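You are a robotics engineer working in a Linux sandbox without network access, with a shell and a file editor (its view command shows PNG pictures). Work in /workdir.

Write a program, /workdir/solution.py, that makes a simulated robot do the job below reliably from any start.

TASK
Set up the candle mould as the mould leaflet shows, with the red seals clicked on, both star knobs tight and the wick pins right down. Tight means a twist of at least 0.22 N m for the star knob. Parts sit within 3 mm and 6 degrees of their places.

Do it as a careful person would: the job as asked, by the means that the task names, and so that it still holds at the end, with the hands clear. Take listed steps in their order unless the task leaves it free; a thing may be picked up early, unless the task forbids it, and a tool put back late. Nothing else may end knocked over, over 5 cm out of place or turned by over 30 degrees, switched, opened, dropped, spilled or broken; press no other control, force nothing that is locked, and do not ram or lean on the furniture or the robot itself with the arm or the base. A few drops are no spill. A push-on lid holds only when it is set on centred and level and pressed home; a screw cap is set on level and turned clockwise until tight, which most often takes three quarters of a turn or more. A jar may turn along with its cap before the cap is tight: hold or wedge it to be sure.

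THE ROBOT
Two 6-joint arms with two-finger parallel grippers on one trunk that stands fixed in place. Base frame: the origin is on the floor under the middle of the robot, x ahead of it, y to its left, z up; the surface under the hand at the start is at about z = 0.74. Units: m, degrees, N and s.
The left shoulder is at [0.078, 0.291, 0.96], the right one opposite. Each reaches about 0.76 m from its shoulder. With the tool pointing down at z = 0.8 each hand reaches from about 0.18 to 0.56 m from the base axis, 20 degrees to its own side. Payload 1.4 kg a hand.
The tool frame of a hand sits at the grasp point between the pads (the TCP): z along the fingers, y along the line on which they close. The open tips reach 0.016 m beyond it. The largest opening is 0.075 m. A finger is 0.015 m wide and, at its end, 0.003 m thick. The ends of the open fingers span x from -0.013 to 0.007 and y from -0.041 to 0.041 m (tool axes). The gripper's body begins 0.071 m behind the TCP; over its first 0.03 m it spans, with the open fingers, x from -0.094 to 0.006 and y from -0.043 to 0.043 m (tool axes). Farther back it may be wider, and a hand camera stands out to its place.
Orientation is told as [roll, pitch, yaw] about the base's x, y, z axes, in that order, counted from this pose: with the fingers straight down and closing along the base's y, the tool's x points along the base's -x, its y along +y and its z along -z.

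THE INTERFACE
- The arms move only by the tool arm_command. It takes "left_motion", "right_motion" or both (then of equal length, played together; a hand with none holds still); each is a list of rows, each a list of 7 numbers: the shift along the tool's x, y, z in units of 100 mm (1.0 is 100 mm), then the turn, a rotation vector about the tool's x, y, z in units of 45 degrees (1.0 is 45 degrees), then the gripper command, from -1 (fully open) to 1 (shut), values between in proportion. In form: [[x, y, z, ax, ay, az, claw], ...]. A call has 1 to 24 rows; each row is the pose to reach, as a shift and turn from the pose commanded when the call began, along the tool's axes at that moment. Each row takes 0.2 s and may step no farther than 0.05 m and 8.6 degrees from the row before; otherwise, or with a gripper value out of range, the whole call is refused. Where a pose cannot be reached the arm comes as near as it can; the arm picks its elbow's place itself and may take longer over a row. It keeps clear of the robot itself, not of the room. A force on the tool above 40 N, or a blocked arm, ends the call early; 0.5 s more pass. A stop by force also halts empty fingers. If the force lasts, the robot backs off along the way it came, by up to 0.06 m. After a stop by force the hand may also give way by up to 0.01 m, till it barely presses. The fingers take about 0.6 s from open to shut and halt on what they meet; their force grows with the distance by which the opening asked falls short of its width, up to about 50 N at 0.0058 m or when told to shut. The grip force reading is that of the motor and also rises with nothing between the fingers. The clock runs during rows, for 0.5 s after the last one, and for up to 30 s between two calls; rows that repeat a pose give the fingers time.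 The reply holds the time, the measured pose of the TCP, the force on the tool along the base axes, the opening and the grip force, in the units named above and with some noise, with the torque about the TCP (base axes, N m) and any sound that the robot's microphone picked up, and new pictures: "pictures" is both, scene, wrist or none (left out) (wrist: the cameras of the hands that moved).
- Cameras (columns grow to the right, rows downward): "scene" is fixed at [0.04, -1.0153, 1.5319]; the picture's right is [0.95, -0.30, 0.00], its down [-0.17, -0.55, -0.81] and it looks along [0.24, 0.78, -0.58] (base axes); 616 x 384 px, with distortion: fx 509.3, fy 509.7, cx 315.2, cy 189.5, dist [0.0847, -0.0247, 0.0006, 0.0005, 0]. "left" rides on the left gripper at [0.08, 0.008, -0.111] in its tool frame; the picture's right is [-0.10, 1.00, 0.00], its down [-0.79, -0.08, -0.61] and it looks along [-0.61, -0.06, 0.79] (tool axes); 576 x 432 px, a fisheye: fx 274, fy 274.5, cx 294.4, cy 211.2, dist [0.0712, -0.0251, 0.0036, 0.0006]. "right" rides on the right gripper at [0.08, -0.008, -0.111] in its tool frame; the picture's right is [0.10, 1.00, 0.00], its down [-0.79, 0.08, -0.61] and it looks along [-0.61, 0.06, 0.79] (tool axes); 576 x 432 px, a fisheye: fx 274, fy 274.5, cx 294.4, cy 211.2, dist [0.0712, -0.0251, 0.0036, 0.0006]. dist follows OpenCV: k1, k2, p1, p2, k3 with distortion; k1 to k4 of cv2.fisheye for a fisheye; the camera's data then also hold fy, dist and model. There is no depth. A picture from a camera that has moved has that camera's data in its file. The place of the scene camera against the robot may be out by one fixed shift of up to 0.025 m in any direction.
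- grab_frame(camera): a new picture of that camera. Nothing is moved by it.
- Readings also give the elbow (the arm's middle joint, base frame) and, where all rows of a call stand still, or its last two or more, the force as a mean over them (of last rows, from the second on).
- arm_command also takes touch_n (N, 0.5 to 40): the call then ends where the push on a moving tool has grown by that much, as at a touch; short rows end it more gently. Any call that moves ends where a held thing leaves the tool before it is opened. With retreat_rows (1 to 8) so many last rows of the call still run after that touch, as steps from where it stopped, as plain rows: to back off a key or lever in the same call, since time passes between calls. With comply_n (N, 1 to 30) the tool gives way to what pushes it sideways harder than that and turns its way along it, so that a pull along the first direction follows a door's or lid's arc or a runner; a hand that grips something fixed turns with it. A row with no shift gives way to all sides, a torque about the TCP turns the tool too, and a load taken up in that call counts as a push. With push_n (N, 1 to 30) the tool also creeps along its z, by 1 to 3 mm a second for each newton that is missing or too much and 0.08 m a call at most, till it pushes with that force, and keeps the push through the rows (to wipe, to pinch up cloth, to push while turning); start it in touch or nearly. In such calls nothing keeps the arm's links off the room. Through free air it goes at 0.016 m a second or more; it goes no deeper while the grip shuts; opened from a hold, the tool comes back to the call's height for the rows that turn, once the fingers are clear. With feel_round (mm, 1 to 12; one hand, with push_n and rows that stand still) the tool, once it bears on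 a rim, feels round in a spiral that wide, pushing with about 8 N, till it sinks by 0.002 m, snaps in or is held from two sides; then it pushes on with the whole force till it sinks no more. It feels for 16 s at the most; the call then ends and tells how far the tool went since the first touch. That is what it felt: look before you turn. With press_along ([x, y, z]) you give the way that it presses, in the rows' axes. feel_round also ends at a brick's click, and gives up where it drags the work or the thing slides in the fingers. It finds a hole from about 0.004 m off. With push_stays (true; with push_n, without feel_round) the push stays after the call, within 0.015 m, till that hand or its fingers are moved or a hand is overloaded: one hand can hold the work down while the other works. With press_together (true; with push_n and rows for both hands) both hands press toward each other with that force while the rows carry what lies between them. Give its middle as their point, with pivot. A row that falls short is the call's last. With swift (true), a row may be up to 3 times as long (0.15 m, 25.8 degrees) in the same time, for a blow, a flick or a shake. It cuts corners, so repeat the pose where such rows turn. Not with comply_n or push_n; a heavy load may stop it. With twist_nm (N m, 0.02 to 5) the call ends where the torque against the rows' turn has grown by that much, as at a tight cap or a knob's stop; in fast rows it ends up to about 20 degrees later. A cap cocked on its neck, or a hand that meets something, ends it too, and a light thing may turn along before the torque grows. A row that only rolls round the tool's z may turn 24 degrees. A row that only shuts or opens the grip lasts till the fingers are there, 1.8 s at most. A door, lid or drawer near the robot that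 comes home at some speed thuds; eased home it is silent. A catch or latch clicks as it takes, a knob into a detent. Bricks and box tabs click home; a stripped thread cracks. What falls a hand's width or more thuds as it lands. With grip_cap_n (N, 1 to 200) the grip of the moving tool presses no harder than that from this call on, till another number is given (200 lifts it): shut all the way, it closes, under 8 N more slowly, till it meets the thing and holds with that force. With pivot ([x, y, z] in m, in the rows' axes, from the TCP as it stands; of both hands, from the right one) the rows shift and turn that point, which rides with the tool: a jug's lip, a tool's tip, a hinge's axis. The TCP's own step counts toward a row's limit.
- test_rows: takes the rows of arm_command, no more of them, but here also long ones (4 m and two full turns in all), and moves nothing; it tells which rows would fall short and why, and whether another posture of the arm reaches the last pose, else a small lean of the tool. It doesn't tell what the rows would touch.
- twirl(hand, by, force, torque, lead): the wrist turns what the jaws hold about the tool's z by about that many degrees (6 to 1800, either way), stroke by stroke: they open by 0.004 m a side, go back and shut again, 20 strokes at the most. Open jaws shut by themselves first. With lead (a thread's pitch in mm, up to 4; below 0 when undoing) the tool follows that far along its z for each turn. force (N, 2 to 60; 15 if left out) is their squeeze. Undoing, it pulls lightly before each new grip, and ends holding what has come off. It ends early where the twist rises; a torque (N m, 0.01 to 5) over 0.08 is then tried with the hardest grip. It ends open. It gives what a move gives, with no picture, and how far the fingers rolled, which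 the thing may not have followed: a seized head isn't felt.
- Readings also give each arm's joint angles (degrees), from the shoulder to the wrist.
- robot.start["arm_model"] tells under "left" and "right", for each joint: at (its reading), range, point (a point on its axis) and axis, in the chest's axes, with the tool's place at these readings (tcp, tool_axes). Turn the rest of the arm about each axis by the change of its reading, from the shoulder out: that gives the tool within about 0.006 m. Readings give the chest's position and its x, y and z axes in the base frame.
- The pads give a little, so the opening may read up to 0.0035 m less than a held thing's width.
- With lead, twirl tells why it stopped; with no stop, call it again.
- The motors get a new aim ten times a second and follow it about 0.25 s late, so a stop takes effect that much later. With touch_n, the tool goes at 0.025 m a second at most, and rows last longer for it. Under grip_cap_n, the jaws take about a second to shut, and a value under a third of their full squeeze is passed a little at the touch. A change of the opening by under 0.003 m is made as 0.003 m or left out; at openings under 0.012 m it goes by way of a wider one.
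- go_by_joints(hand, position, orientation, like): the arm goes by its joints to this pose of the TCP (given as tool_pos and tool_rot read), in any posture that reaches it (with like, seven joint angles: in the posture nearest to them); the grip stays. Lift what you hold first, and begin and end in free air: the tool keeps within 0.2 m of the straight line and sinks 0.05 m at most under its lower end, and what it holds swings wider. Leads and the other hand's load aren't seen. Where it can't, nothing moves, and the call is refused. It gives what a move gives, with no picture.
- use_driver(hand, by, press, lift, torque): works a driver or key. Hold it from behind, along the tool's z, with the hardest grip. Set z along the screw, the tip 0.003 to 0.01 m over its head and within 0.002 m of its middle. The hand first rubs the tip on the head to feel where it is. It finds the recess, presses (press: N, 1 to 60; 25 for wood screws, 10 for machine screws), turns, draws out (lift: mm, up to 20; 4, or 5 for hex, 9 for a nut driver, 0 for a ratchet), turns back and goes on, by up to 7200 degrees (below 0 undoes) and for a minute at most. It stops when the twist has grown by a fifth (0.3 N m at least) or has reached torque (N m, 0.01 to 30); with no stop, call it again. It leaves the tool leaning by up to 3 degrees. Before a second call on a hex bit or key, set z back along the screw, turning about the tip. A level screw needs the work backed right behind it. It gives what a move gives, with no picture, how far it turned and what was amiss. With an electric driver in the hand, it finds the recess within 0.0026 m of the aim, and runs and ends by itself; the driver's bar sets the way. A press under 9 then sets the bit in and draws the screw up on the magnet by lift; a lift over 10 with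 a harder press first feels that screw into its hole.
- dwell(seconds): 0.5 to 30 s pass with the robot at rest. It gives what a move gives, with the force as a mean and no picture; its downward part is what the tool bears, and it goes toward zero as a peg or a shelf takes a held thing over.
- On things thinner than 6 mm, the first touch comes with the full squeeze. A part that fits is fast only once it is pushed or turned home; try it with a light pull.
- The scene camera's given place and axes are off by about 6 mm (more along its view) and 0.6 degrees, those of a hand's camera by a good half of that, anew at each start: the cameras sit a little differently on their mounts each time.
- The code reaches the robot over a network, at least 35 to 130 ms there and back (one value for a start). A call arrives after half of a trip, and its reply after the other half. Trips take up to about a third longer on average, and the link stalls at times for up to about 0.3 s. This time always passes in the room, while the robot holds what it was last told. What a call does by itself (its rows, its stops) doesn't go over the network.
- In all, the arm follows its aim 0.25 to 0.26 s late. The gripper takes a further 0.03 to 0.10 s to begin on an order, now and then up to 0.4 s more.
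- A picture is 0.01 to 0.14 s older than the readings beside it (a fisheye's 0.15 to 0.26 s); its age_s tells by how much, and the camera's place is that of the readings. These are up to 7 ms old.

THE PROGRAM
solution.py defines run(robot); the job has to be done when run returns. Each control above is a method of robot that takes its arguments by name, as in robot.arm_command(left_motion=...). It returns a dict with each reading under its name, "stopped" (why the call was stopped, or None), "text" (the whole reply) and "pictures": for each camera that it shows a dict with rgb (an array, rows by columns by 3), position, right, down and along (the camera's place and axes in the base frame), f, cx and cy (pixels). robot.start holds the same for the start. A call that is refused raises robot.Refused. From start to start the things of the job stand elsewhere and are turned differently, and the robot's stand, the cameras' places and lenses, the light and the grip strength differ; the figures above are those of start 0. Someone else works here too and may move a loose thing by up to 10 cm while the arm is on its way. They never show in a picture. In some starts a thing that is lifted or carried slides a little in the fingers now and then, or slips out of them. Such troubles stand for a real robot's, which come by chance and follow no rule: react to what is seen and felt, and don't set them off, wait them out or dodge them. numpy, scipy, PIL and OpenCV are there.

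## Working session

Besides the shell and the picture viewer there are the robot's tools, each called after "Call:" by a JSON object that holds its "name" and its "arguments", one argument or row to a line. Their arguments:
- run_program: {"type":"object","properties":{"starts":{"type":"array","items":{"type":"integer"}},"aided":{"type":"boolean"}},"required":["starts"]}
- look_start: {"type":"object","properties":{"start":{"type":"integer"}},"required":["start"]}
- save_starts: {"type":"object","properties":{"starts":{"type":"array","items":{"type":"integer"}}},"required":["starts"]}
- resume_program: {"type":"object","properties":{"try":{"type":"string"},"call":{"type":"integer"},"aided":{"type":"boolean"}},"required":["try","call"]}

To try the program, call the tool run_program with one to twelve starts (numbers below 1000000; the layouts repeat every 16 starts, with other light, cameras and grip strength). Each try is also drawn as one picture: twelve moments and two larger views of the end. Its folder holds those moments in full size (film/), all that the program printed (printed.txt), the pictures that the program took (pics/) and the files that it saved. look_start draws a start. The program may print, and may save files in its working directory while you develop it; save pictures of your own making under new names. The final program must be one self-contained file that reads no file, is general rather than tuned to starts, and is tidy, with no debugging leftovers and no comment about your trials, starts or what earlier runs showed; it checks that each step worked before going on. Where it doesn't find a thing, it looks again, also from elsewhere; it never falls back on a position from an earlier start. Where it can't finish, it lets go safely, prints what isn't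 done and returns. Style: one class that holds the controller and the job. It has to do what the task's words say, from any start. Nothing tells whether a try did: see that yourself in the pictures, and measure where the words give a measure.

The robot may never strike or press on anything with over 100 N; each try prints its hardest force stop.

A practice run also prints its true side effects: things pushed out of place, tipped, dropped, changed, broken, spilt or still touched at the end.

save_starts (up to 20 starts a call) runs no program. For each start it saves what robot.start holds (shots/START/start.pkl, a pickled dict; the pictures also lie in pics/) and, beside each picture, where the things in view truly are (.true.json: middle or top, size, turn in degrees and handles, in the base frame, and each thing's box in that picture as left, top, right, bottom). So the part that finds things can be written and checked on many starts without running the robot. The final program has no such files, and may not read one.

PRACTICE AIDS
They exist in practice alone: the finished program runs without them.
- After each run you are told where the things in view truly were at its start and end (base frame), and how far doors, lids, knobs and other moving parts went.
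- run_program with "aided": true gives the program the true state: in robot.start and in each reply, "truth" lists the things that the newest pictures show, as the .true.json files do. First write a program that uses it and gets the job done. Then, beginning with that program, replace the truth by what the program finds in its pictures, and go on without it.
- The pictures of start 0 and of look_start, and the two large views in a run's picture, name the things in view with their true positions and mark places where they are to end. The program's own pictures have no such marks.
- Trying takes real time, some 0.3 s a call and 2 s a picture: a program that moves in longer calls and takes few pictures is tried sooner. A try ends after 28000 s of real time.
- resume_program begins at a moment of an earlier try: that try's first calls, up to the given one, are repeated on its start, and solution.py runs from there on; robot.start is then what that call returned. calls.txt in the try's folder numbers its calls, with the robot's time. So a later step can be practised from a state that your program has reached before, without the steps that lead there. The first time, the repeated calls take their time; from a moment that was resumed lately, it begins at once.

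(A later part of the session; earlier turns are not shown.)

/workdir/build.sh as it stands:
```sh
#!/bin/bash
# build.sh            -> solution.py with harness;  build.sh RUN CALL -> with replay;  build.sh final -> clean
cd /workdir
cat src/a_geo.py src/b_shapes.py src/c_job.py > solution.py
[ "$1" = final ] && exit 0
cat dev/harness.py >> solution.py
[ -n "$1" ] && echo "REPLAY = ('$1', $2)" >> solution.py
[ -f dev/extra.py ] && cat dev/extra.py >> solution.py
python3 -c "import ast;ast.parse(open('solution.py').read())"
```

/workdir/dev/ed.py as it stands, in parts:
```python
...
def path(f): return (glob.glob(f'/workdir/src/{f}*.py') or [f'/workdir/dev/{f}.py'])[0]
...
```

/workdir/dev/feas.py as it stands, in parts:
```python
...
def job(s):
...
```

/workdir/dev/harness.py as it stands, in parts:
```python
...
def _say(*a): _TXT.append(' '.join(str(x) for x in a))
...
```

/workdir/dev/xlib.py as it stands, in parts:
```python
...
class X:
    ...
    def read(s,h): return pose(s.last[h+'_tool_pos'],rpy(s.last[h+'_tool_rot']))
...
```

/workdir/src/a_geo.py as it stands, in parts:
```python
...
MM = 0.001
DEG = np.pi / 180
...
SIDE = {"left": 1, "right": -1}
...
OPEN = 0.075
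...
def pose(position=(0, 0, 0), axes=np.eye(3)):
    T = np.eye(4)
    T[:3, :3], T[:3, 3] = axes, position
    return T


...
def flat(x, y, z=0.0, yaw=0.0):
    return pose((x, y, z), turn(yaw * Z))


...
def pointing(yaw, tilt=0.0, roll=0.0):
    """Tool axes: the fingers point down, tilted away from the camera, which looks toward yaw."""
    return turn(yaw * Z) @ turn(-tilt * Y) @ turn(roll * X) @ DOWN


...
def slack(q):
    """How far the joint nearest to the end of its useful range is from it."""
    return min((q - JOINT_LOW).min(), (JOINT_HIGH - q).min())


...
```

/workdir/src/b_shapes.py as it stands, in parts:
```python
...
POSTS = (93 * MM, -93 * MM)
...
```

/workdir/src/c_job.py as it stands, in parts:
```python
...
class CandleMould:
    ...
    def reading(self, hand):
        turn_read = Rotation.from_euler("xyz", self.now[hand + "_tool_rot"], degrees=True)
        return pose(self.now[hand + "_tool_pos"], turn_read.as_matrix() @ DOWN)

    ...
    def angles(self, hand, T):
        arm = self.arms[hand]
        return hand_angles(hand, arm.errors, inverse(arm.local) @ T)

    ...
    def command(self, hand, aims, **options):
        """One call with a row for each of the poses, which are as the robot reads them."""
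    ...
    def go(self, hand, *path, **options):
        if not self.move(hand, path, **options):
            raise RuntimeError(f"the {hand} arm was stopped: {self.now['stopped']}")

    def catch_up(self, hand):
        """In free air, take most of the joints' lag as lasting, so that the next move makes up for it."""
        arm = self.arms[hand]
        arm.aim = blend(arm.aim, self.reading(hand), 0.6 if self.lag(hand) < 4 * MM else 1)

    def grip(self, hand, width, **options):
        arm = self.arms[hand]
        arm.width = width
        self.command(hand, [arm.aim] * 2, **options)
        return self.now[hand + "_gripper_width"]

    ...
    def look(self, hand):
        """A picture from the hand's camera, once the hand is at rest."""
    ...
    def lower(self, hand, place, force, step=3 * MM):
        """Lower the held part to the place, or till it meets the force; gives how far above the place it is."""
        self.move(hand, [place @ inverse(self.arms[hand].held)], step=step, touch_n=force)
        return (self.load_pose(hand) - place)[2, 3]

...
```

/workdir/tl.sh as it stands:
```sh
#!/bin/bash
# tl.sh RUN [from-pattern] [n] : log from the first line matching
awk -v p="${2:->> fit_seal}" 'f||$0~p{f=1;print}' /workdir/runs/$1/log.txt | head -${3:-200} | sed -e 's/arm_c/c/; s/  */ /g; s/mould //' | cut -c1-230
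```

```bash
cd /workdir && ./tl.sh 012_start0 RESUME 100 | cut -c1-200
```

```text
RESUME ('011_start0', 225)
>> survey
>> fit_knob right
 SNAP 225
#226 422s r c13 {'touch_n': 5} [-1.7 -92.6 127.4] [1 0 0] load[0.5 -92.5 105.2][0.2 0.1 0.3] F [-3 -1 -0] [-0.01 -0.12 -0.03] w33.0 39N stopped in row 13 (right hand): the force on the tool changed by
 true star knob [0 -93 116] 1.0 0 foot 106
#227 425s r c13 {'twist_nm': 0.2, 'push_n': 3} [0.5 -90.3 127.0] [-96 1 0] load[0.5 -92.4 104.8][0.6 0.1 -96.8] F [4 0 4] [-0.11 0.53 0.08] w33.0 39N 
 true star knob [0 -93 116] -96.0 0 foot 106
#228 426s r c2 [0.5 -90.7 125.9] [-97 0 -0] load[0.2 -92.8 103.7][0.2 0.3 -97.3] F [-2 -0 1] [0.02 0.03 0.02] w45.8 0N 
 true star knob [0 -93 116] -97.0 0 foot 106
#229 429s r c13 [-1.5 -92.7 126.7] [-1 0 -0] load[0.7 -92.9 104.6][-0.5 0.2 -1.1] F [-2 -1 -0] [0.04 -0.02 -0.05] w45.8 0N 
 true star knob [0 -93 116] -97.0 0 foot 106
#230 431s r c2 {'grip_cap_n': 20} [-1.3 -92.4 126.0] [-0 0 -0] load[0.8 -92.4 103.8][-0.1 0.4 -0.8] F [-4 -1 0] [0.09 -0.09 0.01] w33.0 19N 
 true star knob [0 -93 116] -97.0 0 foot 106
#231 434s r c13 {'twist_nm': 0.2, 'push_n': 3} [0.7 -90.6 125.0] [-97 0 -0] load[0.2 -92.9 102.8][-0.4 0.4 -97.6] F [2 -0 6] [-0.09 0.11 0.06] w33.0 19N 
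 true star knob [0 -93 116] 166.0 0 foot 106
#232 435s r c2 [0.3 -90.6 124.2] [-97 -0 -0] load[-0.2 -92.9 102.0][-0.6 0.1 -97.8] F [1 -0 -0] [-0.03 0.02 0.04] w46.1 0N 
 true star knob [0 -93 116] 166.0 0 foot 106
#233 439s r c13 [-1.4 -94.7 125.2] [-0 -0 -0] load[0.9 -94.8 103.0][-0.4 -0.2 -0.8] F [1 2 -0] [0.02 0.06 -0.06] w46.1 0N 
 true star knob [0 -93 116] 166.0 0 foot 106
#234 440s r c2 {'grip_cap_n': 20} [-2.6 -92.8 125.0] [-0 0 -0] load[-0.4 -92.8 102.8][-0.0 0.2 -0.6] F [-2 -1 -0] [0.20 -0.08 0.02] w32.6 20N 
 true star knob [0 -93 116] 166.0 0 foot 106
#235 443s r c13 {'twist_nm': 0.2, 'push_n': 3} [1.1 -90.8 124.9] [-97 0 0] load[1.0 -93.0 102.7][0.3 0.1 -97.5] F [0 -1 6] [-0.15 -0.15 0.06] w32.6 20N 
 true star knob [0 -93 115] 69.0 0 foot 105
#236 444s r c2 [-0.8 -91.4 123.0] [-97 -0 -0] load[-1.1 -93.6 100.8][-0.1 -0.0 -97.5] F [2 1 1] [0.02 0.00 0.03] w45.4 0N 
 true star knob [0 -93 115] 69.0 0 foot 105
#237 448s r c13 [-3.1 -95.3 122.4] [-1 0 -1] load[-0.9 -95.6 100.2][-0.9 0.1 -0.9] F [3 1 -0] [-0.02 -0.01 -0.01] w45.4 0N 
 true star knob [0 -93 115] 69.0 0 foot 105
#238 449s r c2 {'grip_cap_n': 20} [-2.7 -92.8 123.4] [-0 0 -0] load[-0.6 -92.9 101.2][-0.3 0.4 -0.7] F [-4 0 0] [0.06 -0.06 -0.02] w33.0 20N 
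 true star knob [0 -93 115] 69.0 0 foot 105
#239 453s r c13 {'twist_nm': 0.2, 'push_n': 3} [0.9 -89.7 122.9] [-97 0 -0] load[0.6 -91.8 100.7][0.0 0.3 -97.5] F [0 0 6] [-0.03 -0.07 0.05] w33.0 19N 
 true star knob [0 -93 115] -27.0 0 foot 105
#240 454s r c2 [-0.4 -91.1 121.7] [-97 -0 -0] load[-0.8 -93.5 99.5][-0.5 -0.1 -97.5] F [2 -1 1] [0.00 0.01 0.01] w45.8 0N 
 true star knob [0 -93 115] -27.0 0 foot 105
#241 457s r c13 [-2.8 -94.9 122.6] [-1 -0 -1] load[-0.5 -95.2 100.5][-0.9 -0.1 -0.9] F [-3 -1 1] [0.03 0.00 -0.03] w45.8 0N 
 true star knob [0 -93 115] -27.0 0 foot 105
#242 458s r c2 {'grip_cap_n': 20} [-3.5 -93.3 122.1] [-0 0 -0] load[-1.2 -93.4 99.9][-0.3 0.1 -0.8] F [-1 1 -0] [-0.11 -0.02 -0.02] w33.3 16N 
 true star knob [0 -93 115] -27.0 0 foot 105
#243 462s r c13 {'twist_nm': 0.2, 'push_n': 3} [0.7 -89.2 121.3] [-97 0 0] load[0.5 -91.5 99.2][0.2 -0.2 -97.4] F [2 2 5] [0.00 -0.09 0.06] w33.3 17N 
 true star knob [0 -93 115] -123.0 0 foot 105
#244 463s r c2 [0.9 -89.6 121.6] [-97 0 0] load[0.7 -91.8 99.4][0.4 -0.0 -97.4] F [1 0 -0] [0.03 0.00 0.00] w46.4 0N 
 true star knob [0 -93 115] -123.0 0 foot 105
#245 466s r c13 [-3.1 -96.3 120.9] [-1 0 -1] load[-0.8 -96.7 98.7][-0.9 -0.0 -1.0] F [-3 0 0] [0.00 -0.02 -0.02] w46.4 0N 
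 true star knob [0 -93 115] -123.0 0 foot 105
#246 468s r c2 {'grip_cap_n': 20} [-3.2 -93.1 120.4] [-0 0 -0] load[-1.1 -93.1 98.2][-0.1 0.2 -0.7] F [-2 0 -1] [0.04 -0.02 -0.03] w33.3 18N 
 true star knob [0 -93 115] -123.0 0 foot 105
#247 471s r c13 {'twist_nm': 0.2, 'push_n': 3} [1.0 -90.5 119.7] [-97 0 0] load[0.8 -92.7 97.5][0.4 0.1 -97.4] F [1 0 6] [-0.10 -0.05 0.04] w33.3 19N 
 true star knob [0 -93 115] 140.0 0 foot 105
#248 473s r c2 [0.9 -90.6 119.7] [-97 1 0] load[0.7 -92.7 97.5][0.6 0.2 -97.4] F [1 1 -1] [-0.01 0.00 0.00] w46.4 0N 
 true star knob [0 -93 115] 140.0 0 foot 105
#249 476s r c13 [-3.8 -97.5 117.4] [-1 0 -1] load[-1.6 -98.0 95.2][-1.3 0.4 -1.0] F [0 -1 -0] [-0.03 0.00 -0.02] w46.4 0N 
 true star knob [0 -93 115] 140.0 0 foot 105
#250 478s r c2 {'grip_cap_n': 20} [-3.5 -93.9 117.3] [-1 1 -0] load[-1.5 -94.0 95.1][-0.5 0.7 -0.9] F [-4 -1 0] [0.23 -0.10 -0.03] w32.6 19N 
 true star knob [0 -93 115] 140.0 0 foot 105
#251 481s r c13 {'twist_nm': 0.2, 'push_n': 3} [1.0 -89.4 116.3] [-97 0 0] load[0.8 -91.6 94.2][0.1 0.1 -97.5] F [3 1 4] [-0.06 0.03 0.07] w33.0 19N 
 true star knob [0 -93 114] 43.0 0 foot 104
#252 483s r c2 [1.3 -89.1 117.0] [-97 0 0] load[1.1 -91.3 94.8][0.2 0.1 -97.6] F [-1 0 0] [0.00 -0.01 0.03] w45.8 0N 
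 true star knob [0 -93 114] 43.0 0 foot 104
#253 486s r c13 [1.9 -96.2 115.9] [-1 -1 -1] load[4.6 -96.5 93.7][-0.9 -1.1 -1.2] F [4 1 6] [0.06 0.02 -0.08] w45.8 0N 
 true star knob [0 -93 114] 43.0 0 foot 104
#254 488s r c2 {'grip_cap_n': 20} [1.2 -93.4 115.4] [-1 -1 -0] load[3.8 -93.5 93.3][-0.2 -0.9 -1.2] F [0 0 3] [0.01 0.03 -0.03] w32.3 19N 
 true star knob [0 -93 114] 44.0 0 foot 104
#255 490s r c13 {'twist_nm': 0.2, 'push_n': 3} [2.5 -94.7 115.7] [-30 -1 -0] load[4.9 -96.1 93.6][-0.4 -1.3 -30.8] F [-1 1 -2] [-0.23 0.15 0.02] w32.3 20N stopped in row 5 (right hand): the torque gre
 true star knob [0 -93 114] 14.0 0 foot 104
#256 491s r c1 [2.4 -94.7 115.7] [-30 -1 -0] load[4.8 -96.1 93.6][-0.4 -1.3 -30.9] F [-1 0 -0] [-0.13 0.05 0.07] w32.3 19N 
 true star knob [0 -93 114] 14.0 0 foot 104
#257 491s r c1P [2.4 -94.7 115.7] [-30 -1 -0] load[4.8 -96.1 93.6][-0.4 -1.3 -30.9] F [-2 -0 -1] [-0.07 0.02 -0.01] w32.3 19N 
 true star knob [0 -93 114] 14.0 0 foot 104
#258 492s r c2 {'grip_cap_n': 60} [2.5 -95.1 115.8] [-30 -1 -0] load[4.9 -96.5 93.7][-0.4 -1.3 -30.8] F [-2 1 1] [-0.26 0.17 0.02] w32.0 48N 
 true star knob [0 -93 114] 14.0 0 foot 104
#259 500s r c19 {'twist_nm': 0.3} [2.0 -95.6 115.9] [-48 -1 0] load[4.0 -97.6 93.8][-0.4 -1.5 -48.7] F [4 1 4] [-0.30 0.33 0.19] w32.0 48N 
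 true star knob [0 -93 114] -3.0 0 foot 104
#260 501s r dwell0 {'seconds': 1} [2.0 -95.5 115.9] [-48 -1 0] load[4.0 -97.5 93.8][-0.4 -1.5 -48.8] F [4 2 3] [-0.16 0.19 0.15] w32.0 48N 
 true star knob [0 -93 114] -3.0 0 foot 104
#261 503s r c19 {'twist_nm': 0.3} [2.1 -95.4 116.0] [-50 -1 0] load[4.1 -97.5 93.9][-0.3 -1.7 -50.8] F [-0 1 -0] [-0.28 0.49 -0.02] w32.0 48N stopped in row 4 (right hand): the torque grew by the amou
 true star knob [0 -93 114] -6.0 0 foot 104
#262 504s r dwell0 {'seconds': 1} [2.2 -95.4 116.0] [-50 -1 0] load[4.2 -97.5 93.9][-0.3 -1.7 -50.8] F [-1 0 -1] [-0.16 0.34 0.03] w32.0 48N 
 true star knob [0 -93 114] -6.0 0 foot 104
#263 512s r c19 {'twist_nm': 0.3} [1.7 -95.7 116.3] [-67 -2 0] load[3.0 -98.3 94.2][-0.6 -1.7 -67.7] F [1 1 1] [-0.03 0.10 0.16] w32.0 48N 
 true star knob [0 -93 114] -22.0 0 foot 104
#264 513s r dwell0 {'seconds': 1} [1.7 -95.7 116.3] [-67 -2 0] load[3.0 -98.3 94.2][-0.6 -1.7 -67.7] F [2 2 1] [-0.04 0.08 0.16] w32.0 48N 
 true star knob [0 -93 114] -23.0 0 foot 104
Traceback (most recent call last):
 File "solution.py", line 1243, in run
 _run(_Robot(robot))
 ~~~~^^^^^^^^^^^^^^^
 File "solution.py", line 1144, in run
 CandleMould(robot).run()
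 ~~~~~~~~~~~~~~~~~~~~~~^^
 File "solution.py", line 1136, in run
 self.survey()
 ~~~~~~~~~~~^^
 File "solution.py", line 1226, in g
 _restore(s, *REPLAY); return globals().get('RESUMED', lambda s: 0)(s)
 ~~~~~~~~~~~~~~~~~~~~~~~~~~~~~~~~~~~~~^^^
 File "solution.py", line 1252, in RESUMED
 h='right';s.fit_knob(h,flat(0,-93*MM,99*MM,0))
 ~~~~~~~~~~^^^^^^^^^^^^^^^^^^^^^^^^^^
 File "solution.py", line 1227, in g
 try: r = f(s, *a, **k)
```

View /workdir/runs/012_start0/film.png

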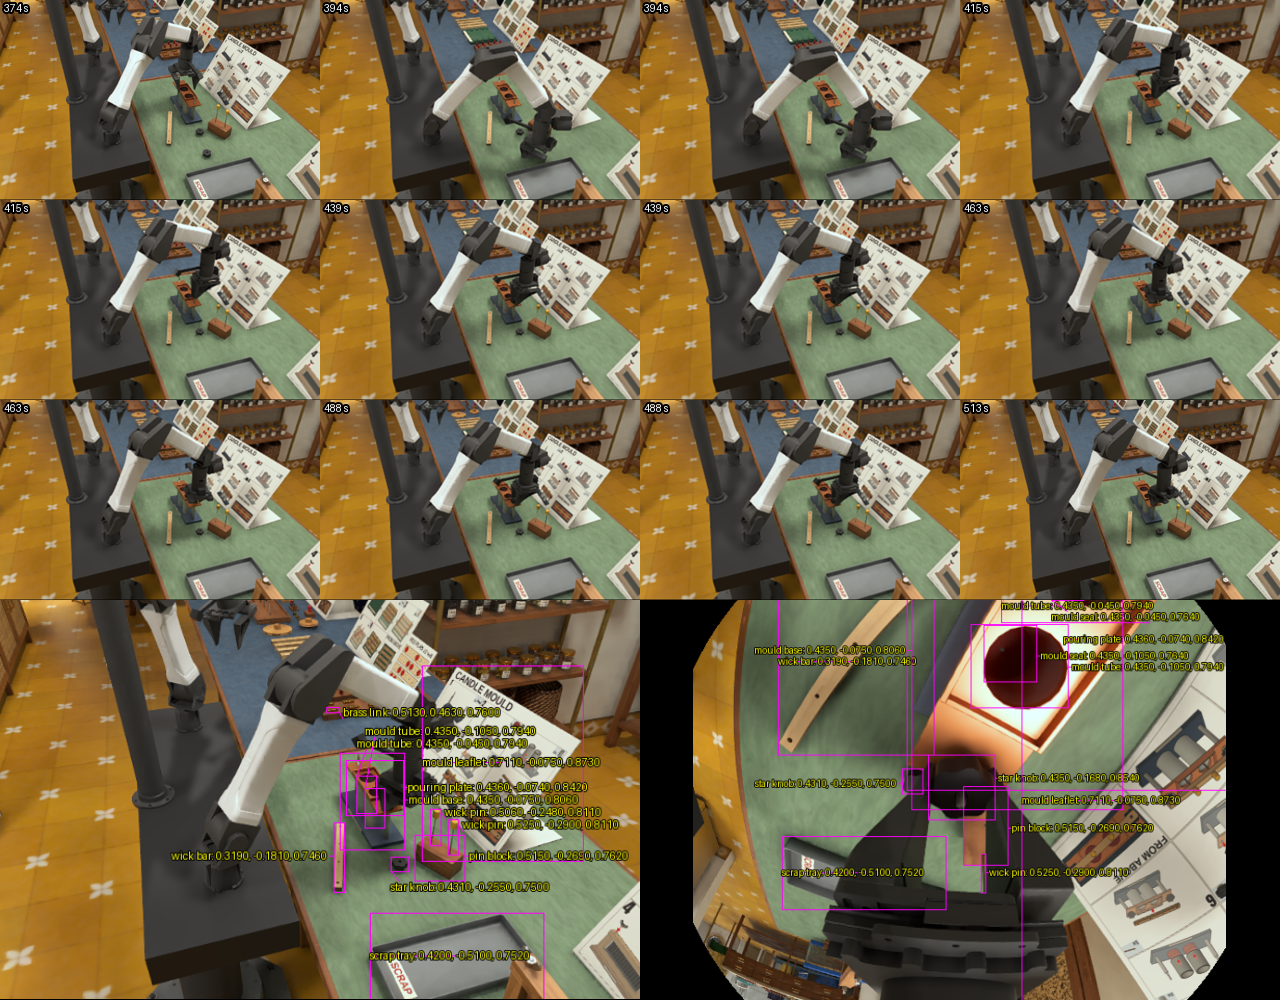

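```bash
cd /workdir && cat > dev/extra.py <<'E'

def RESUMED(s):
    h='right'; arm=s.arms[h]; goal=flat(0,-93*MM,99*MM,0)
    s.lower(h,goal,5)
    s.grip(h,46*MM)
    T=pose((0,-93*MM,127*MM),pointing(-40*DEG))
    s.go(h,T); s.catch_up(h); s.go(h,T,step=1*MM)
    for by in (360,1800,1800,360):
        s.now=s.robot.twirl(hand=h,by=by,force=15,torque=0.3,lead=1.0)
        _say(s.now['text'])
        _say([k for k in s.now])
        if s.now['stopped']: break
    arm.aim=s.reading(h); arm.width=s.now[h+'_gripper_width']
    s.look(h)
    raise SystemError
E
./build.sh 011_start0 225
```

```text
(no output)
```

Call:
{"name": "resume_program", "arguments": {
  "try": "011_start0",
  "call": 225,
  "aided": true
}}

```text
start 0: the program ran to its end; ended at 603 s after 9 calls; force stops 0; side effects: none; picture: runs/013_start0/film.png
truly, at the start (base frame, m): mould tube middle [0.54, -0.013, 0.78], turned -60.0 degrees; wick pin middle [0.506, -0.248, 0.811], turned -63.0 degrees; mould tube middle [0.541, -0.106, 0.78], turned -84.0 degrees; wick pin middle [0.525, -0.29, 0.811], turned -63.0 degrees; pouring plate middle [0.27, 0.066, 0.747], turned -79.0 degrees; wick bar middle [0.319, -0.181, 0.746], turned -111.0 degrees; mould seal middle [0.475, 0.108, 0.75], turned 161.0 degrees; star knob middle [0.431, -0.255, 0.75], turned -90.0 degrees; mould seal middle [0.377, 0.076, 0.75], turned 3.0 degrees; star knob middle [0.407, -0.376, 0.75], turned -54.0 degrees; mould base middle [0.435, -0.075, 0.806], turned -90.0 degrees; pin block middle [0.515, -0.269, 0.762], turned -63.0 degrees; mould leaflet middle [0.711, -0.075, 0.873], turned -84.0 degrees; brass link middle [0.513, 0.463, 0.76], turned -90.0 degrees
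truly, at the end (base frame, m): mould tube middle [0.435, -0.045, 0.794], turned -67.0 degrees; wick pin middle [0.506, -0.248, 0.811], turned -63.0 degrees; mould tube middle [0.435, -0.105, 0.794], turned 23.0 degrees; wick pin middle [0.525, -0.29, 0.811], turned -63.0 degrees; pouring plate middle [0.436, -0.075, 0.842], turned -90.0 degrees; wick bar middle [0.319, -0.181, 0.746], turned -111.0 degrees; star knob middle [0.431, -0.255, 0.75], turned -90.0 degrees; mould seal middle [0.435, -0.105, 0.764], turned 63.0 degrees; star knob middle [0.435, -0.168, 0.85], turned -30.0 degrees; mould base middle [0.435, -0.075, 0.806], turned -90.0 degrees; pin block middle [0.515, -0.269, 0.762], turned -63.0 degrees; mould leaflet middle [0.711, -0.075, 0.873], turned -84.0 degrees; scrap tray middle [0.42, -0.51, 0.752], turned -90.0 degrees; brass link middle [0.513, 0.463, 0.76], turned -90.0 degrees; brass link middle [0.513, 0.507, 0.76], turned -90.0 degrees
    self.survey()
    ~~~~~~~~~~~^^
  File "solution.py", line 1226, in g
    _restore(s, *REPLAY); return globals().get('RESUMED', lambda s: 0)(s)
                                 ~~~~~~~~~~~~~~~~~~~~~~~~~~~~~~~~~~~~~^^^
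  File "solution.py", line 1264, in RESUMED
    raise SystemError
SystemError
```

```bash
cd /workdir && ./tl.sh 013_start0 RESUME 100 | grep -v '^left\|^chest\|allow' | cut -c1-300; grep -n twirl runs/013_start0/log.txt | cut -c200-600
```

```text
RESUME ('011_start0', 225)
>> survey
#226 422s r c13 {'touch_n': 5} [-1.7 -92.4 127.5] [1 0 0] load[0.5 -92.3 105.3][0.2 0.1 0.3] F [-3 -2 -1] [-0.01 -0.09 -0.04] w33.0 39N stopped in row 13 (right hand): the force on the tool changed by as much as was asked; the com
 true star knob [0 -93 116] 1.0 0 foot 106
#227 423s r c2 [-1.6 -92.5 127.6] [1 0 0] load[0.6 -92.4 105.4][0.2 0.1 0.3] F [-0 -0 0] [0.01 0.04 0.02] w45.8 0N 
 true star knob [0 -93 116] 1.0 0 foot 106
#228 424s r c6 [-2.3 -92.7 125.3] [-39 0 -0] load[-0.6 -94.1 103.1][0.0 0.3 -39.8] F [3 1 -0] [-0.02 0.02 0.04] w45.8 0N 
 true star knob [0 -93 116] 1.0 0 foot 106
#229 425s r c2 [-1.7 -93.7 125.9] [-40 0 -0] load[-0.0 -95.1 103.7][-0.1 0.2 -40.1] F [0 0 -1] [0.01 0.00 0.01] w45.8 0N 
 true star knob [0 -93 116] 1.0 0 foot 106
#230 455s r twirl0 {'by': 360, 'force': 15, 'torque': 0.3, 'lead': 1.0} [1.8 -90.3 126.9] [-39 -1 -0] load[3.8 -92.0 104.8][-0.6 -0.7 -39.0] F [2 0 1] [-0.05 -0.01 0.03] w50.6 0N fingers rolled: 360.0 | strokes: 3
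 true star knob [0 -93 115] 4.0 0 foot 105
clock: 454.9
right_tool_pos: [0.4353, -0.1621, 0.8687]
right_tool_rot: [2.7, -2.6, -37.2]
right_wrist_force: [2.0, 0.3, 1.2]
right_mean force: [0.13, -0.24, 0.11]
right_ft_torque: [-0.05, -0.01, 0.03]
right_gripper_width: 0.0506
right_finger_force: 0.0
right_joint angles: [15.3, 33.8, 0.0, 85.8, 56.7, 90.4, 52.5]
right_elbow: [0.221, -0.2561, 1.179]
fingers rolled: 360.0
strokes: 3
['stopped', 'text', 'clock', 'left_tool_pos', 'left_tool_rot', 'left_wrist_force', 'left_mean force', 'left_ft_torque', 'left_gripper_width', 'left_finger_force', 'left_joint angles', 'left_elbow', 'right_tool_pos', 'right_tool_ro
#231 524s r twirl0 {'by': 1800, 'force': 15, 'torque': 0.3, 'lead': 1.0} [1.5 -91.1 125.3] [-77 -1 0] load[2.2 -93.5 103.2][-0.3 -0.7 -77.0] F [2 0 1] [-0.06 0.02 0.02] w50.6 0N fingers rolled: 940.0 | strokes: 6
 true star knob [0 -93 113] 148.0 0 foot 103
clock: 523.5
right_tool_pos: [0.4344, -0.1624, 0.8682]
right_tool_rot: [3.5, -0.5, -75.2]
right_wrist_force: [1.5, 0.2, 0.8]
right_mean force: [1.84, 0.28, 0.61]
right_ft_torque: [-0.06, 0.02, 0.02]
right_gripper_width: 0.0506
right_finger_force: 0.1
right_joint angles: [14.0, 28.2, 0.0, 95.1, 53.2, 90.4, 89.2]
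right_elbow: [0.2, -0.265, 1.193]
fingers rolled: 940.0
strokes: 6
['stopped', 'text', 'clock', 'left_tool_pos', 'left_tool_rot', 'left_wrist_force', 'left_mean force', 'left_ft_torque', 'left_gripper_width', 'left_finger_force', 'left_joint angles', 'left_elbow', 'right_tool_pos', 'right_tool_ro
#232 602s r twirl0 {'by': 1800, 'force': 15, 'torque': 0.3, 'lead': 1.0} [-0.8 -92.2 126.4] [-18 -1 -0] load[1.7 -93.1 104.3][-0.5 -0.8 -18.3] F [0 -1 -1] [-0.04 0.01 0.02] w50.6 0N the twist at the wrist rose to the torque asked 
 true star knob [0 -93 110] -30.0 0 foot 100
clock: 601.5
right_tool_pos: [0.4331, -0.164, 0.8677]
right_tool_rot: [2.1, -3.4, -16.5]
right_wrist_force: [0.5, -0.6, -0.6]
right_mean force: [-0.66, -0.21, -0.35]
right_ft_torque: [-0.04, 0.01, 0.02]
right_gripper_width: 0.0506
right_finger_force: 0.0
right_joint angles: [16.6, 35.3, 0.0, 83.5, 57.2, 90.1, 33.0]
right_elbow: [0.2259, -0.251, 1.1751]
fingers rolled: 897.0
strokes: 7
stopped: the twist at the wrist rose to the torque asked for
['stopped', 'text', 'clock', 'left_tool_pos', 'left_tool_rot', 'left_wrist_force', 'left_mean force', 'left_ft_torque', 'left_gripper_width', 'left_finger_force', 'left_joint angles', 'left_elbow', 'right_tool_pos', 'right_tool_ro
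#233 602s r c1 [-0.8 -92.2 126.4] [-18 -1 -0] load[1.7 -93.1 104.3][-0.5 -0.8 -18.3] F [1 -1 0] [0.02 0.03 -0.04] w50.6 0N 
 true star knob [0 -93 110] -30.0 0 foot 100
#234 603s r c1P [-0.8 -92.2 126.4] [-18 -1 -0] load[1.7 -93.1 104.3][-0.5 -0.8 -18.3] F [-0 0 0] [0.00 0.02 0.02] w50.6 0N 
 true star knob [0 -93 110] -30.0 0 foot 100
Traceback (most recent call last):
 File "solution.py", line 1243, in run
 _run(_Robot(robot))
 ~~~~^^^^^^^^^^^^^^^
 File "solution.py", line 1144, in run
 CandleMould(robot).run()
 ~~~~~~~~~~~~~~~~~~~~~~^^
360.0 | strokes: 3
40.0 | strokes: 6
he wrist rose to the torque asked for fingers rolled: 897.0 | strokes: 7 | stopped: the twist at the wrist rose to the torque asked for
```

```bash
cd /workdir && cat > dev/extra.py <<'E'

def RESUMED(s):
    h='right'; arm=s.arms[h]; arm.aim=s.reading(h)
    s.grip(h,0,grip_cap_n=200)
    for i in range(30):
        s.command(h,[arm.aim@flat(0,0,0,2*DEG)]*3)
        if abs(s.now['right_ft_torque'][2])>1.5 or s.now.get('heard'): break
    s.grip(h,OPEN)
    s.look(h)
    raise SystemError
E
./build.sh 011_start0 225
```

```text
(no output)
```

Call:
{"name": "resume_program", "arguments": {
  "try": "013_start0",
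  "call": 234,
  "aided": true
}}

```text
start 0: the program ran to its end; ended at 642 s after 34 calls; force stops 0; side effects: none; picture: runs/014_start0/film.png
truly, at the start (base frame, m): mould tube middle [0.54, -0.013, 0.78], turned -60.0 degrees; wick pin middle [0.506, -0.248, 0.811], turned -63.0 degrees; mould tube middle [0.541, -0.106, 0.78], turned -84.0 degrees; wick pin middle [0.525, -0.29, 0.811], turned -63.0 degrees; pouring plate middle [0.27, 0.066, 0.747], turned -79.0 degrees; wick bar middle [0.319, -0.181, 0.746], turned -111.0 degrees; mould seal middle [0.475, 0.108, 0.75], turned 161.0 degrees; star knob middle [0.431, -0.255, 0.75], turned -90.0 degrees; mould seal middle [0.377, 0.076, 0.75], turned 3.0 degrees; star knob middle [0.407, -0.376, 0.75], turned -54.0 degrees; mould base middle [0.435, -0.075, 0.806], turned -90.0 degrees; pin block middle [0.515, -0.269, 0.762], turned -63.0 degrees; mould leaflet middle [0.711, -0.075, 0.873], turned -84.0 degrees; brass link middle [0.513, 0.463, 0.76], turned -90.0 degrees
truly, at the end (base frame, m): mould tube middle [0.435, -0.045, 0.794], turned -67.0 degrees; wick pin middle [0.506, -0.248, 0.811], turned -63.0 degrees; mould tube middle [0.435, -0.105, 0.794], turned 23.0 degrees; wick pin middle [0.525, -0.29, 0.811], turned -63.0 degrees; pouring plate middle [0.436, -0.075, 0.842], turned -90.0 degrees; wick bar middle [0.319, -0.181, 0.746], turned -111.0 degrees; mould seal middle [0.435, -0.045, 0.764], turned 24.0 degrees; star knob middle [0.431, -0.255, 0.75], turned -90.0 degrees; mould seal middle [0.435, -0.105, 0.764], turned 63.0 degrees; star knob middle [0.435, -0.168, 0.85], turned -66.0 degrees; mould base middle [0.435, -0.075, 0.806],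 turned -90.0 degrees; pin block middle [0.515, -0.269, 0.762], turned -63.0 degrees; mould leaflet middle [0.711, -0.075, 0.873], turned -84.0 degrees; scrap tray middle [0.42, -0.51, 0.752], turned -90.0 degrees; brass link middle [0.513, 0.463, 0.76], turned -90.0 degrees; brass link middle [0.513, 0.507, 0.76], turned -90.0 degrees
    self.survey()
    ~~~~~~~~~~~^^
  File "solution.py", line 1226, in g
    _restore(s, *REPLAY); return globals().get('RESUMED', lambda s: 0)(s)
                                 ~~~~~~~~~~~~~~~~~~~~~~~~~~~~~~~~~~~~~^^^
  File "solution.py", line 1259, in RESUMED
    raise SystemError
SystemError
```

```bash
cd /workdir && ./tl.sh 014_start0 RESUME 100 | python3 -c "
import sys,re
L=sys.stdin.read().split('\n')
for a,b in zip(L,L[1:]):
    if a.startswith('#') and 'true' in b:
        m=re.findall(r'\[[^\]]*\]',a); print(a.split()[0],m[0],m[3],m[4],m[5],a.split(']')[-1],b.split(']')[-1])
"
```

```text
#226 [-0.9 -92.5 126.4] [-0.6 -0.9 -18.2] [1 0 1] [-0.38 0.24 0.03]  w32.0 50N   -30.0 0 foot 100
#227 [-0.8 -92.8 126.5] [-0.6 -0.9 -18.5] [4 1 2] [-0.41 0.28 0.18]  w32.0 50N   -31.0 0 foot 100
#228 [-1.0 -93.1 126.3] [-0.5 -1.2 -20.0] [-2 0 -0] [0.00 -0.14 0.27]  w32.3 50N   -32.0 0 foot 100
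#229 [-0.7 -93.3 126.2] [-0.5 -1.0 -21.4] [-1 -0 -0] [0.13 -0.25 0.30]  w32.3 50N   -33.0 0 foot 100
#230 [-0.7 -93.0 126.3] [-0.5 -1.1 -23.5] [2 1 3] [-0.25 0.20 0.41]  w32.3 50N   -35.0 0 foot 100
#231 [-0.5 -93.4 126.2] [-0.4 -0.9 -25.5] [0 0 1] [-0.08 -0.08 0.36]  w32.3 50N   -37.0 0 foot 100
#232 [-0.4 -93.1 126.3] [-0.5 -1.0 -27.3] [4 1 3] [-0.24 0.17 0.47]  w32.3 50N   -39.0 0 foot 100
#233 [-0.5 -93.1 126.3] [-0.4 -0.9 -28.9] [-2 -0 0] [0.10 -0.19 0.45]  w32.3 50N   -40.0 0 foot 100
#234 [-0.6 -93.1 126.2] [-0.3 -0.9 -30.9] [-1 1 0] [-0.07 -0.08 0.44]  w32.3 50N   -42.0 0 foot 100
#235 [-0.5 -93.0 126.5] [-0.3 -0.8 -32.4] [-1 -0 1] [0.15 -0.12 0.49]  w32.3 50N   -44.0 0 foot 100
#236 [-0.5 -92.9 126.4] [-0.2 -1.0 -34.3] [1 0 1] [0.05 -0.35 0.56]  w32.3 50N   -45.0 0 foot 100
#237 [-0.5 -92.8 126.3] [-0.1 -1.1 -36.4] [1 -1 1] [0.13 -0.19 0.52]  w32.3 50N   -47.0 0 foot 100
#238 [-0.5 -92.8 126.2] [-0.1 -1.1 -38.3] [1 -0 -0] [0.06 -0.16 0.51]  w32.3 50N   -49.0 0 foot 100
#239 [-0.4 -92.9 126.2] [-0.2 -1.0 -39.7] [0 -0 0] [0.10 -0.20 0.58]  w32.3 50N   -50.0 0 foot 100
#240 [-0.5 -93.0 126.2] [0.1 -1.1 -41.9] [3 2 3] [-0.34 0.19 0.63]  w32.3 50N   -52.0 0 foot 100
#241 [-0.4 -93.0 126.0] [0.1 -1.3 -43.7] [3 2 3] [-0.34 0.25 0.67]  w32.3 50N   -54.0 0 foot 100
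#242 [-0.3 -93.1 125.6] [0.1 -1.1 -45.6] [2 2 4] [-0.21 0.00 0.72]  w32.3 51N   -56.0 0 foot 100
#243 [-0.4 -92.9 125.8] [0.3 -1.1 -47.3] [3 2 3] [-0.18 -0.05 0.69]  w32.3 50N   -57.0 0 foot 100
#244 [-0.5 -92.7 125.8] [0.1 -1.1 -49.3] [-2 -0 -1] [0.09 -0.26 0.69]  w32.3 50N   -59.0 0 foot 100
#245 [-0.6 -92.7 125.8] [0.4 -1.2 -51.1] [0 0 0] [-0.19 -0.04 0.75]  w32.6 50N   -60.0 0 foot 100
#246 [-0.5 -92.7 125.9] [0.2 -1.0 -53.0] [2 2 2] [-0.23 -0.01 0.74]  w32.6 50N   -61.0 0 foot 100
#247 [-1.3 -92.4 125.5] [0.7 -1.2 -55.6] [-2 1 0] [-0.18 -0.08 0.63]  w32.6 50N   -62.0 0 foot 100
#248 [-1.2 -92.2 125.5] [0.6 -1.1 -57.6] [-2 1 -0] [-0.13 -0.03 0.65]  w33.0 50N   -62.0 0 foot 100
#249 [-1.0 -91.9 125.5] [0.6 -1.0 -59.7] [0 2 2] [-0.23 0.00 0.65]  w33.0 50N   -63.0 0 foot 100
#250 [-0.5 -91.9 125.8] [0.5 -1.1 -62.4] [2 1 1] [-0.17 0.02 0.55]  w33.0 49N   -64.0 0 foot 100
#251 [-0.2 -92.1 125.8] [0.7 -0.9 -64.5] [2 1 2] [-0.25 0.17 0.50]  w33.0 51N   -64.0 0 foot 100
#252 [-0.0 -92.2 125.4] [0.4 -0.9 -66.6] [2 1 4] [-0.17 0.07 0.52]  w32.6 50N   -65.0 0 foot 100
#253 [0.3 -92.5 125.5] [0.2 -0.8 -68.8] [2 1 3] [-0.13 0.07 0.43]  w32.6 50N   -65.0 0 foot 100
#254 [0.3 -92.6 125.4] [0.6 -0.8 -71.1] [2 0 3] [-0.15 0.11 0.43]  w32.6 50N   -66.0 0 foot 100
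#255 [0.5 -92.7 125.5] [0.3 -0.8 -73.4] [3 -1 2] [-0.10 -0.04 0.37]  w32.6 50N   -66.0 0 foot 100
#256 [0.6 -93.5 125.8] [0.6 -0.7 -75.9] [2 -0 4] [-0.11 0.17 0.31]  w32.3 51N   -66.0 0 foot 100
#257 [0.3 -93.7 124.6] [0.4 -0.6 -77.3] [-2 -0 -1] [0.02 0.00 0.02]  w74.9 0N   -66.0 0 foot 100
#258 [0.3 -93.7 124.6] [0.4 -0.6 -77.3] [-2 0 -1] [0.00 -0.01 0.02]  w74.9 0N   -66.0 0 foot 100
#259 [0.4 -93.7 124.6] [0.4 -0.6 -77.3] [0 0 0] [0.03 -0.02 0.03]  w74.9 0N   -66.0 0 foot 100
```

```bash
cd /workdir && cat dev/feas.py; cat dev/lay.py | head -40; cat dev/rp.py
```

```text
# planner feasibility on true layouts
import sys,time;sys.path.insert(0,'/workdir/dev')
from rp import *
from lay import layout
NAMES={'mould seal':SEAL,'mould tube':TUBE,'pouring plate':PLATE,'star knob':KNOB,'wick bar':BAR,'wick pin':PIN,'pin block':STAND}
def job(s):
    L=layout(s);b=[t for t in L if t['name']=='mould base'];b=b[0]['centre'] if b else (.435,-.075)
    j=object.__new__(CandleMould);j.parts=[Record(shape=BASE,pose=np.eye(4),loose=False)];j.clutter=np.zeros((0,3));j.arms={}
    for h in SIDE:
        e=np.zeros(18);e[:2]=.435-b[0],-.15-b[1];j.arms[h]=Record(errors=e,local=np.eye(4),load=None,held=None)
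    for t in L:
        if t['name'] in NAMES:
            sh=NAMES[t['name']];j.parts.append(Record(shape=sh,loose=True,pose=flat(t['centre'][0]-b[0],t['centre'][1]-b[1],.006*(sh is PIN),(t['yaw']+90)*DEG)))
    return j,b
if __name__=='__main__':
  for s in eval(sys.argv[1]):
    j,b=job(s);o=[];t0=time.time()
    for sh in (SEAL,TUBE,PLATE,KNOB,BAR,PIN):
        goals=list(sh.places)
        while goals and any(p.shape is sh and p.loose for p in j.parts):
            p=j.plan(sh,goals);o.append(f"{sh.name.split()[-1]}:{p.hand[0]}{180-round(slant(p.held)/DEG)}/{p.cost:.0f}")
            p.part.pose,p.part.loose=p.goal,False;goals=[g for g in goals if g is not p.goal]
    print(s,b[:2],' '.join(o),f'{time.time()-t0:.0f}s',flush=True)
import json,glob,pickle,numpy as np
def layout(s):
    T={}
    for f in sorted(glob.glob(f'shots/{s}/pics/*.true.json')):
        for t in json.load(open(f))['things']:
            T[(t['name'],tuple(t['centre']))]=t
    return list(T.values())
if __name__=='__main__':
  for s in range(16):
    L=layout(s);o=[]
    for n,k in (('mould base','B'),('mould seal','s'),('mould tube','t'),('pouring plate','P'),('star knob','k'),('wick bar','W'),('pin block','b'),('mould leaflet','L')):
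        for t in L:
            if t['name']==n: o.append(f"{k}({t['centre'][0]*1e3:.0f},{t['centre'][1]*1e3:.0f}"+(f",{t['yaw']:.0f}" if k in 'PWbL' else '')+')')
    print(s,' '.join(o))
# offline replay: from rp import *; replay('005_start0'); show(fit numbers)
import sys
exec(''.join(open('/workdir/'+f).read() for f in('src/a_geo.py','src/b_shapes.py','src/c_job.py','dev/harness.py')))
np.set_printoptions(precision=2,suppress=True,linewidth=200)
def replay(folder,upto=None):
    global _KEEP
    _KEEP=True;_LOG.clear();_TXT.clear();_FITS.clear()
    L=_load('/workdir/runs/'+folder)
    try: _run(_Robot(None,L[:upto+1] if upto else L))
    except _Done: pass
    except RuntimeError as e: print('RuntimeError',e)
    open('/workdir/v/replay.txt','w').write('\n'.join(_TXT)+'\n');return _JOB[0]
def overlay(F,i=0,size=520,pad=25):
    v=F.views[i];e=visible_edges(v,F.shape,F.r.pose,F.others);u=project(v,apply(inverse(v.camera)@F.r.pose,e[:,:3] if len(e) else F.shape.points))
    c=(u.min(0)+u.max(0))/2;h=(u.max(0)-u.min(0)).max()/2+pad;s=size/(2*h)
    im=cv2.warpAffine(v.rgb[...,::-1],np.array([[s,0,size/2-s*c[0]],[0,s,size/2-s*c[1]]]),(size,size),flags=cv2.INTER_CUBIC)
    if len(e):
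        q,n,w=match_edges(v,inverse(v.camera)@F.r.pose,e,1.5);good=(abs(((u-q)*n).sum(1))<.9)&(w>.5)
        for p,g in zip(u,good): cv2.circle(im,tuple(np.round((p-c)*s+size/2).astype(int)),1,(255,255,0) if g else (255,0,255),-1)
    cv2.putText(im,f'{v.n} {F.shape.name} {F.r.score:.2f}',(4,16),0,.55,(0,255,255),1);return im
def show(nums,cols=3,size=520,out='/workdir/v/a.png'):
    t=[overlay(_FITS[n],0,size) if np.isscalar(n) else overlay(_FITS[n[0]],n[1],size) for n in nums]
    while len(t)%cols: t.append(0*t[0])
    cv2.imwrite(out,np.vstack([np.hstack(t[i:i+cols]) for i in range(0,len(t),cols)]))
def fits(): return _FITS
if __name__=='__main__':
    replay(sys.argv[1],int(sys.argv[2]) if len(sys.argv)>2 else None)
    if len(sys.argv)>3: show(eval(sys.argv[3]))
```

```bash
cd /workdir && python3 dev/lay.py; cat > dev/f2.py <<'E'
import sys;sys.path.insert(0,'/workdir/dev')
from feas import *
for s in range(16):
    j,b=job(s);o=[]
    for y in POSTS:
        for h in SIDE:
            ok=[a for a in range(-180,180,10) if slack(j.angles(h,pose((0,y,.127),pointing(a*DEG))))>2*DEG]
            o.append(f"{y*1e3:.0f}{h[0]}:{(ok[0],ok[-1],len(ok)) if ok else None}")
    print(s,b[:2],*o)
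E
python3 dev/f2.py
```

```text
0 B(435,-75) s(475,108) s(377,76) t(540,-13) t(541,-106) P(270,66,-79) k(431,-255) k(407,-376) W(319,-181,-111) b(515,-269,-63) L(711,-75,-84)
1 B(435,-75) s(319,172) s(517,65) t(508,141) t(597,113) P(318,-189,-102) k(420,-274) k(357,-351) W(603,-272,-85) b(531,-257,-98)
2 B(385,-75) s(476,196) s(365,117) t(506,86) t(549,-36) P(231,41,-79) k(494,-108) k(364,-360) W(209,-280,92) b(470,-293,-108)
3 B(385,-125) s(445,44) s(373,53) t(438,160) t(529,-45) P(253,71,116) k(410,-317) k(556,-415) W(263,-370,-141) b(488,-262,-89) L(678,-138,-88)
4 B(435,-225) s(418,42) s(532,-70) t(561,-182) t(306,-283) P(302,-91,-90) k(548,-348) k(373,-453) W(319,-452,84) b(560,-467,-87)
5 B(435,-175) s(305,95) s(451,-1) t(554,18) t(551,-169) P(300,-59,60) k(543,-311) k(417,-431) W(325,-332,-94) b(562,-401,-92)
6 B(435,-75) s(480,219) s(389,124) t(521,30) t(594,116) P(267,143,93) k(446,-237) k(334,-186) W(399,-393,-12) b(578,-182,-90)
7 B(485,-75) s(567,156) s(482,96) t(616,-61) t(395,-118) P(311,-37,-92) k(529,-240) k(525,-335) W(399,-302,119)
8 B(385,-125) s(393,54) s(287,-57) t(479,95) t(482,-69) P(298,194,95) k(472,-190) k(434,-325) W(257,-216,-108) b(512,-318,-81)
9 B(435,-75) s(439,165) s(520,26) t(536,156) t(543,-92) P(294,-249,91) k(364,-234) k(467,-294) W(303,11,81) b(567,-259,-102)
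10 B(485,-225) s(446,53) s(485,-43) t(603,-68) t(624,-173) P(307,-86,89) k(416,-430) k(496,-429) W(386,-151,88)
11 B(385,-225) s(498,27) s(425,-38) t(284,-150) t(546,-94) P(287,75,88) k(471,-324) k(331,-488) W(256,-290,126)
12 s(385,187) s(435,81) t(513,103) t(575,2) P(279,-29,-111) k(539,-123) k(507,-371) W(332,-324,122) b(563,-281,-101)
13 B(435,-175) s(497,83) s(329,-89) t(299,-174) t(351,75) P(232,21,-93) k(394,-362) k(544,-498) W(531,-188,-84) b(515,-394,-111)
14 B(435,-175) s(540,-7) s(440,-9) t(557,82) t(288,-190) P(311,15,-80) k(552,-289) k(433,-340) W(290,-355,-128) b(514,-443,-67)
15 B(385,-125) s(294,152) s(367,99) t(484,117) t(269,-208) P(278,-14,-94) k(326,-304) k(533,-416) W(199,66,100) b(485,-269,-101) L(669,-120,-83)
0 [0.435, -0.075] 93l:(-150, 80, 17) 93r:(-70, 150, 8) -93l:None -93r:(-90, 130, 23)
1 [0.435, -0.075] 93l:(-150, 80, 17) 93r:(-70, 150, 8) -93l:None -93r:(-90, 130, 23)
2 [0.385, -0.075] 93l:(-150, 70, 23) 93r:(-70, 160, 24) -93l:None -93r:(-90, 140, 24)
3 [0.385, -0.125] 93l:(-160, 70, 20) 93r:(-70, 150, 23) -93l:None -93r:(-100, 130, 24)
4 [0.435, -0.225] 93l:None 93r:(-90, 140, 24) -93l:None -93r:(-120, 110, 24)
5 [0.435, -0.175] 93l:None 93r:(-80, 140, 23) -93l:None -93r:(-110, 120, 24)
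6 [0.435, -0.075] 93l:(-150, 80, 17) 93r:(-70, 150, 8) -93l:None -93r:(-90, 130, 23)
7 [0.485, -0.075] 93l:(-150, 80, 4) 93r:None -93l:None -93r:(-100, 130, 24)
8 [0.385, -0.125] 93l:(-160, 70, 20) 93r:(-70, 150, 23) -93l:None -93r:(-100, 130, 24)
9 [0.435, -0.075] 93l:(-150, 80, 17) 93r:(-70, 150, 8) -93l:None -93r:(-90, 130, 23)
10 [0.485, -0.225] 93l:None 93r:(-90, 130, 23) -93l:None -93r:(-110, 110, 23)
11 [0.385, -0.225] 93l:None 93r:(-90, 140, 24) -93l:None -93r:(-120, 110, 24)
12 (0.435, -0.075) 93l:(-150, 80, 17) 93r:(-70, 150, 8) -93l:None -93r:(-90, 130, 23)
13 [0.435, -0.175] 93l:None 93r:(-80, 140, 23) -93l:None -93r:(-110, 120, 24)
14 [0.435, -0.175] 93l:None 93r:(-80, 140, 23) -93l:None -93r:(-110, 120, 24)
15 [0.385, -0.125] 93l:(-160, 70, 20) 93r:(-70, 150, 23) -93l:None -93r:(-100, 130, 24)
```

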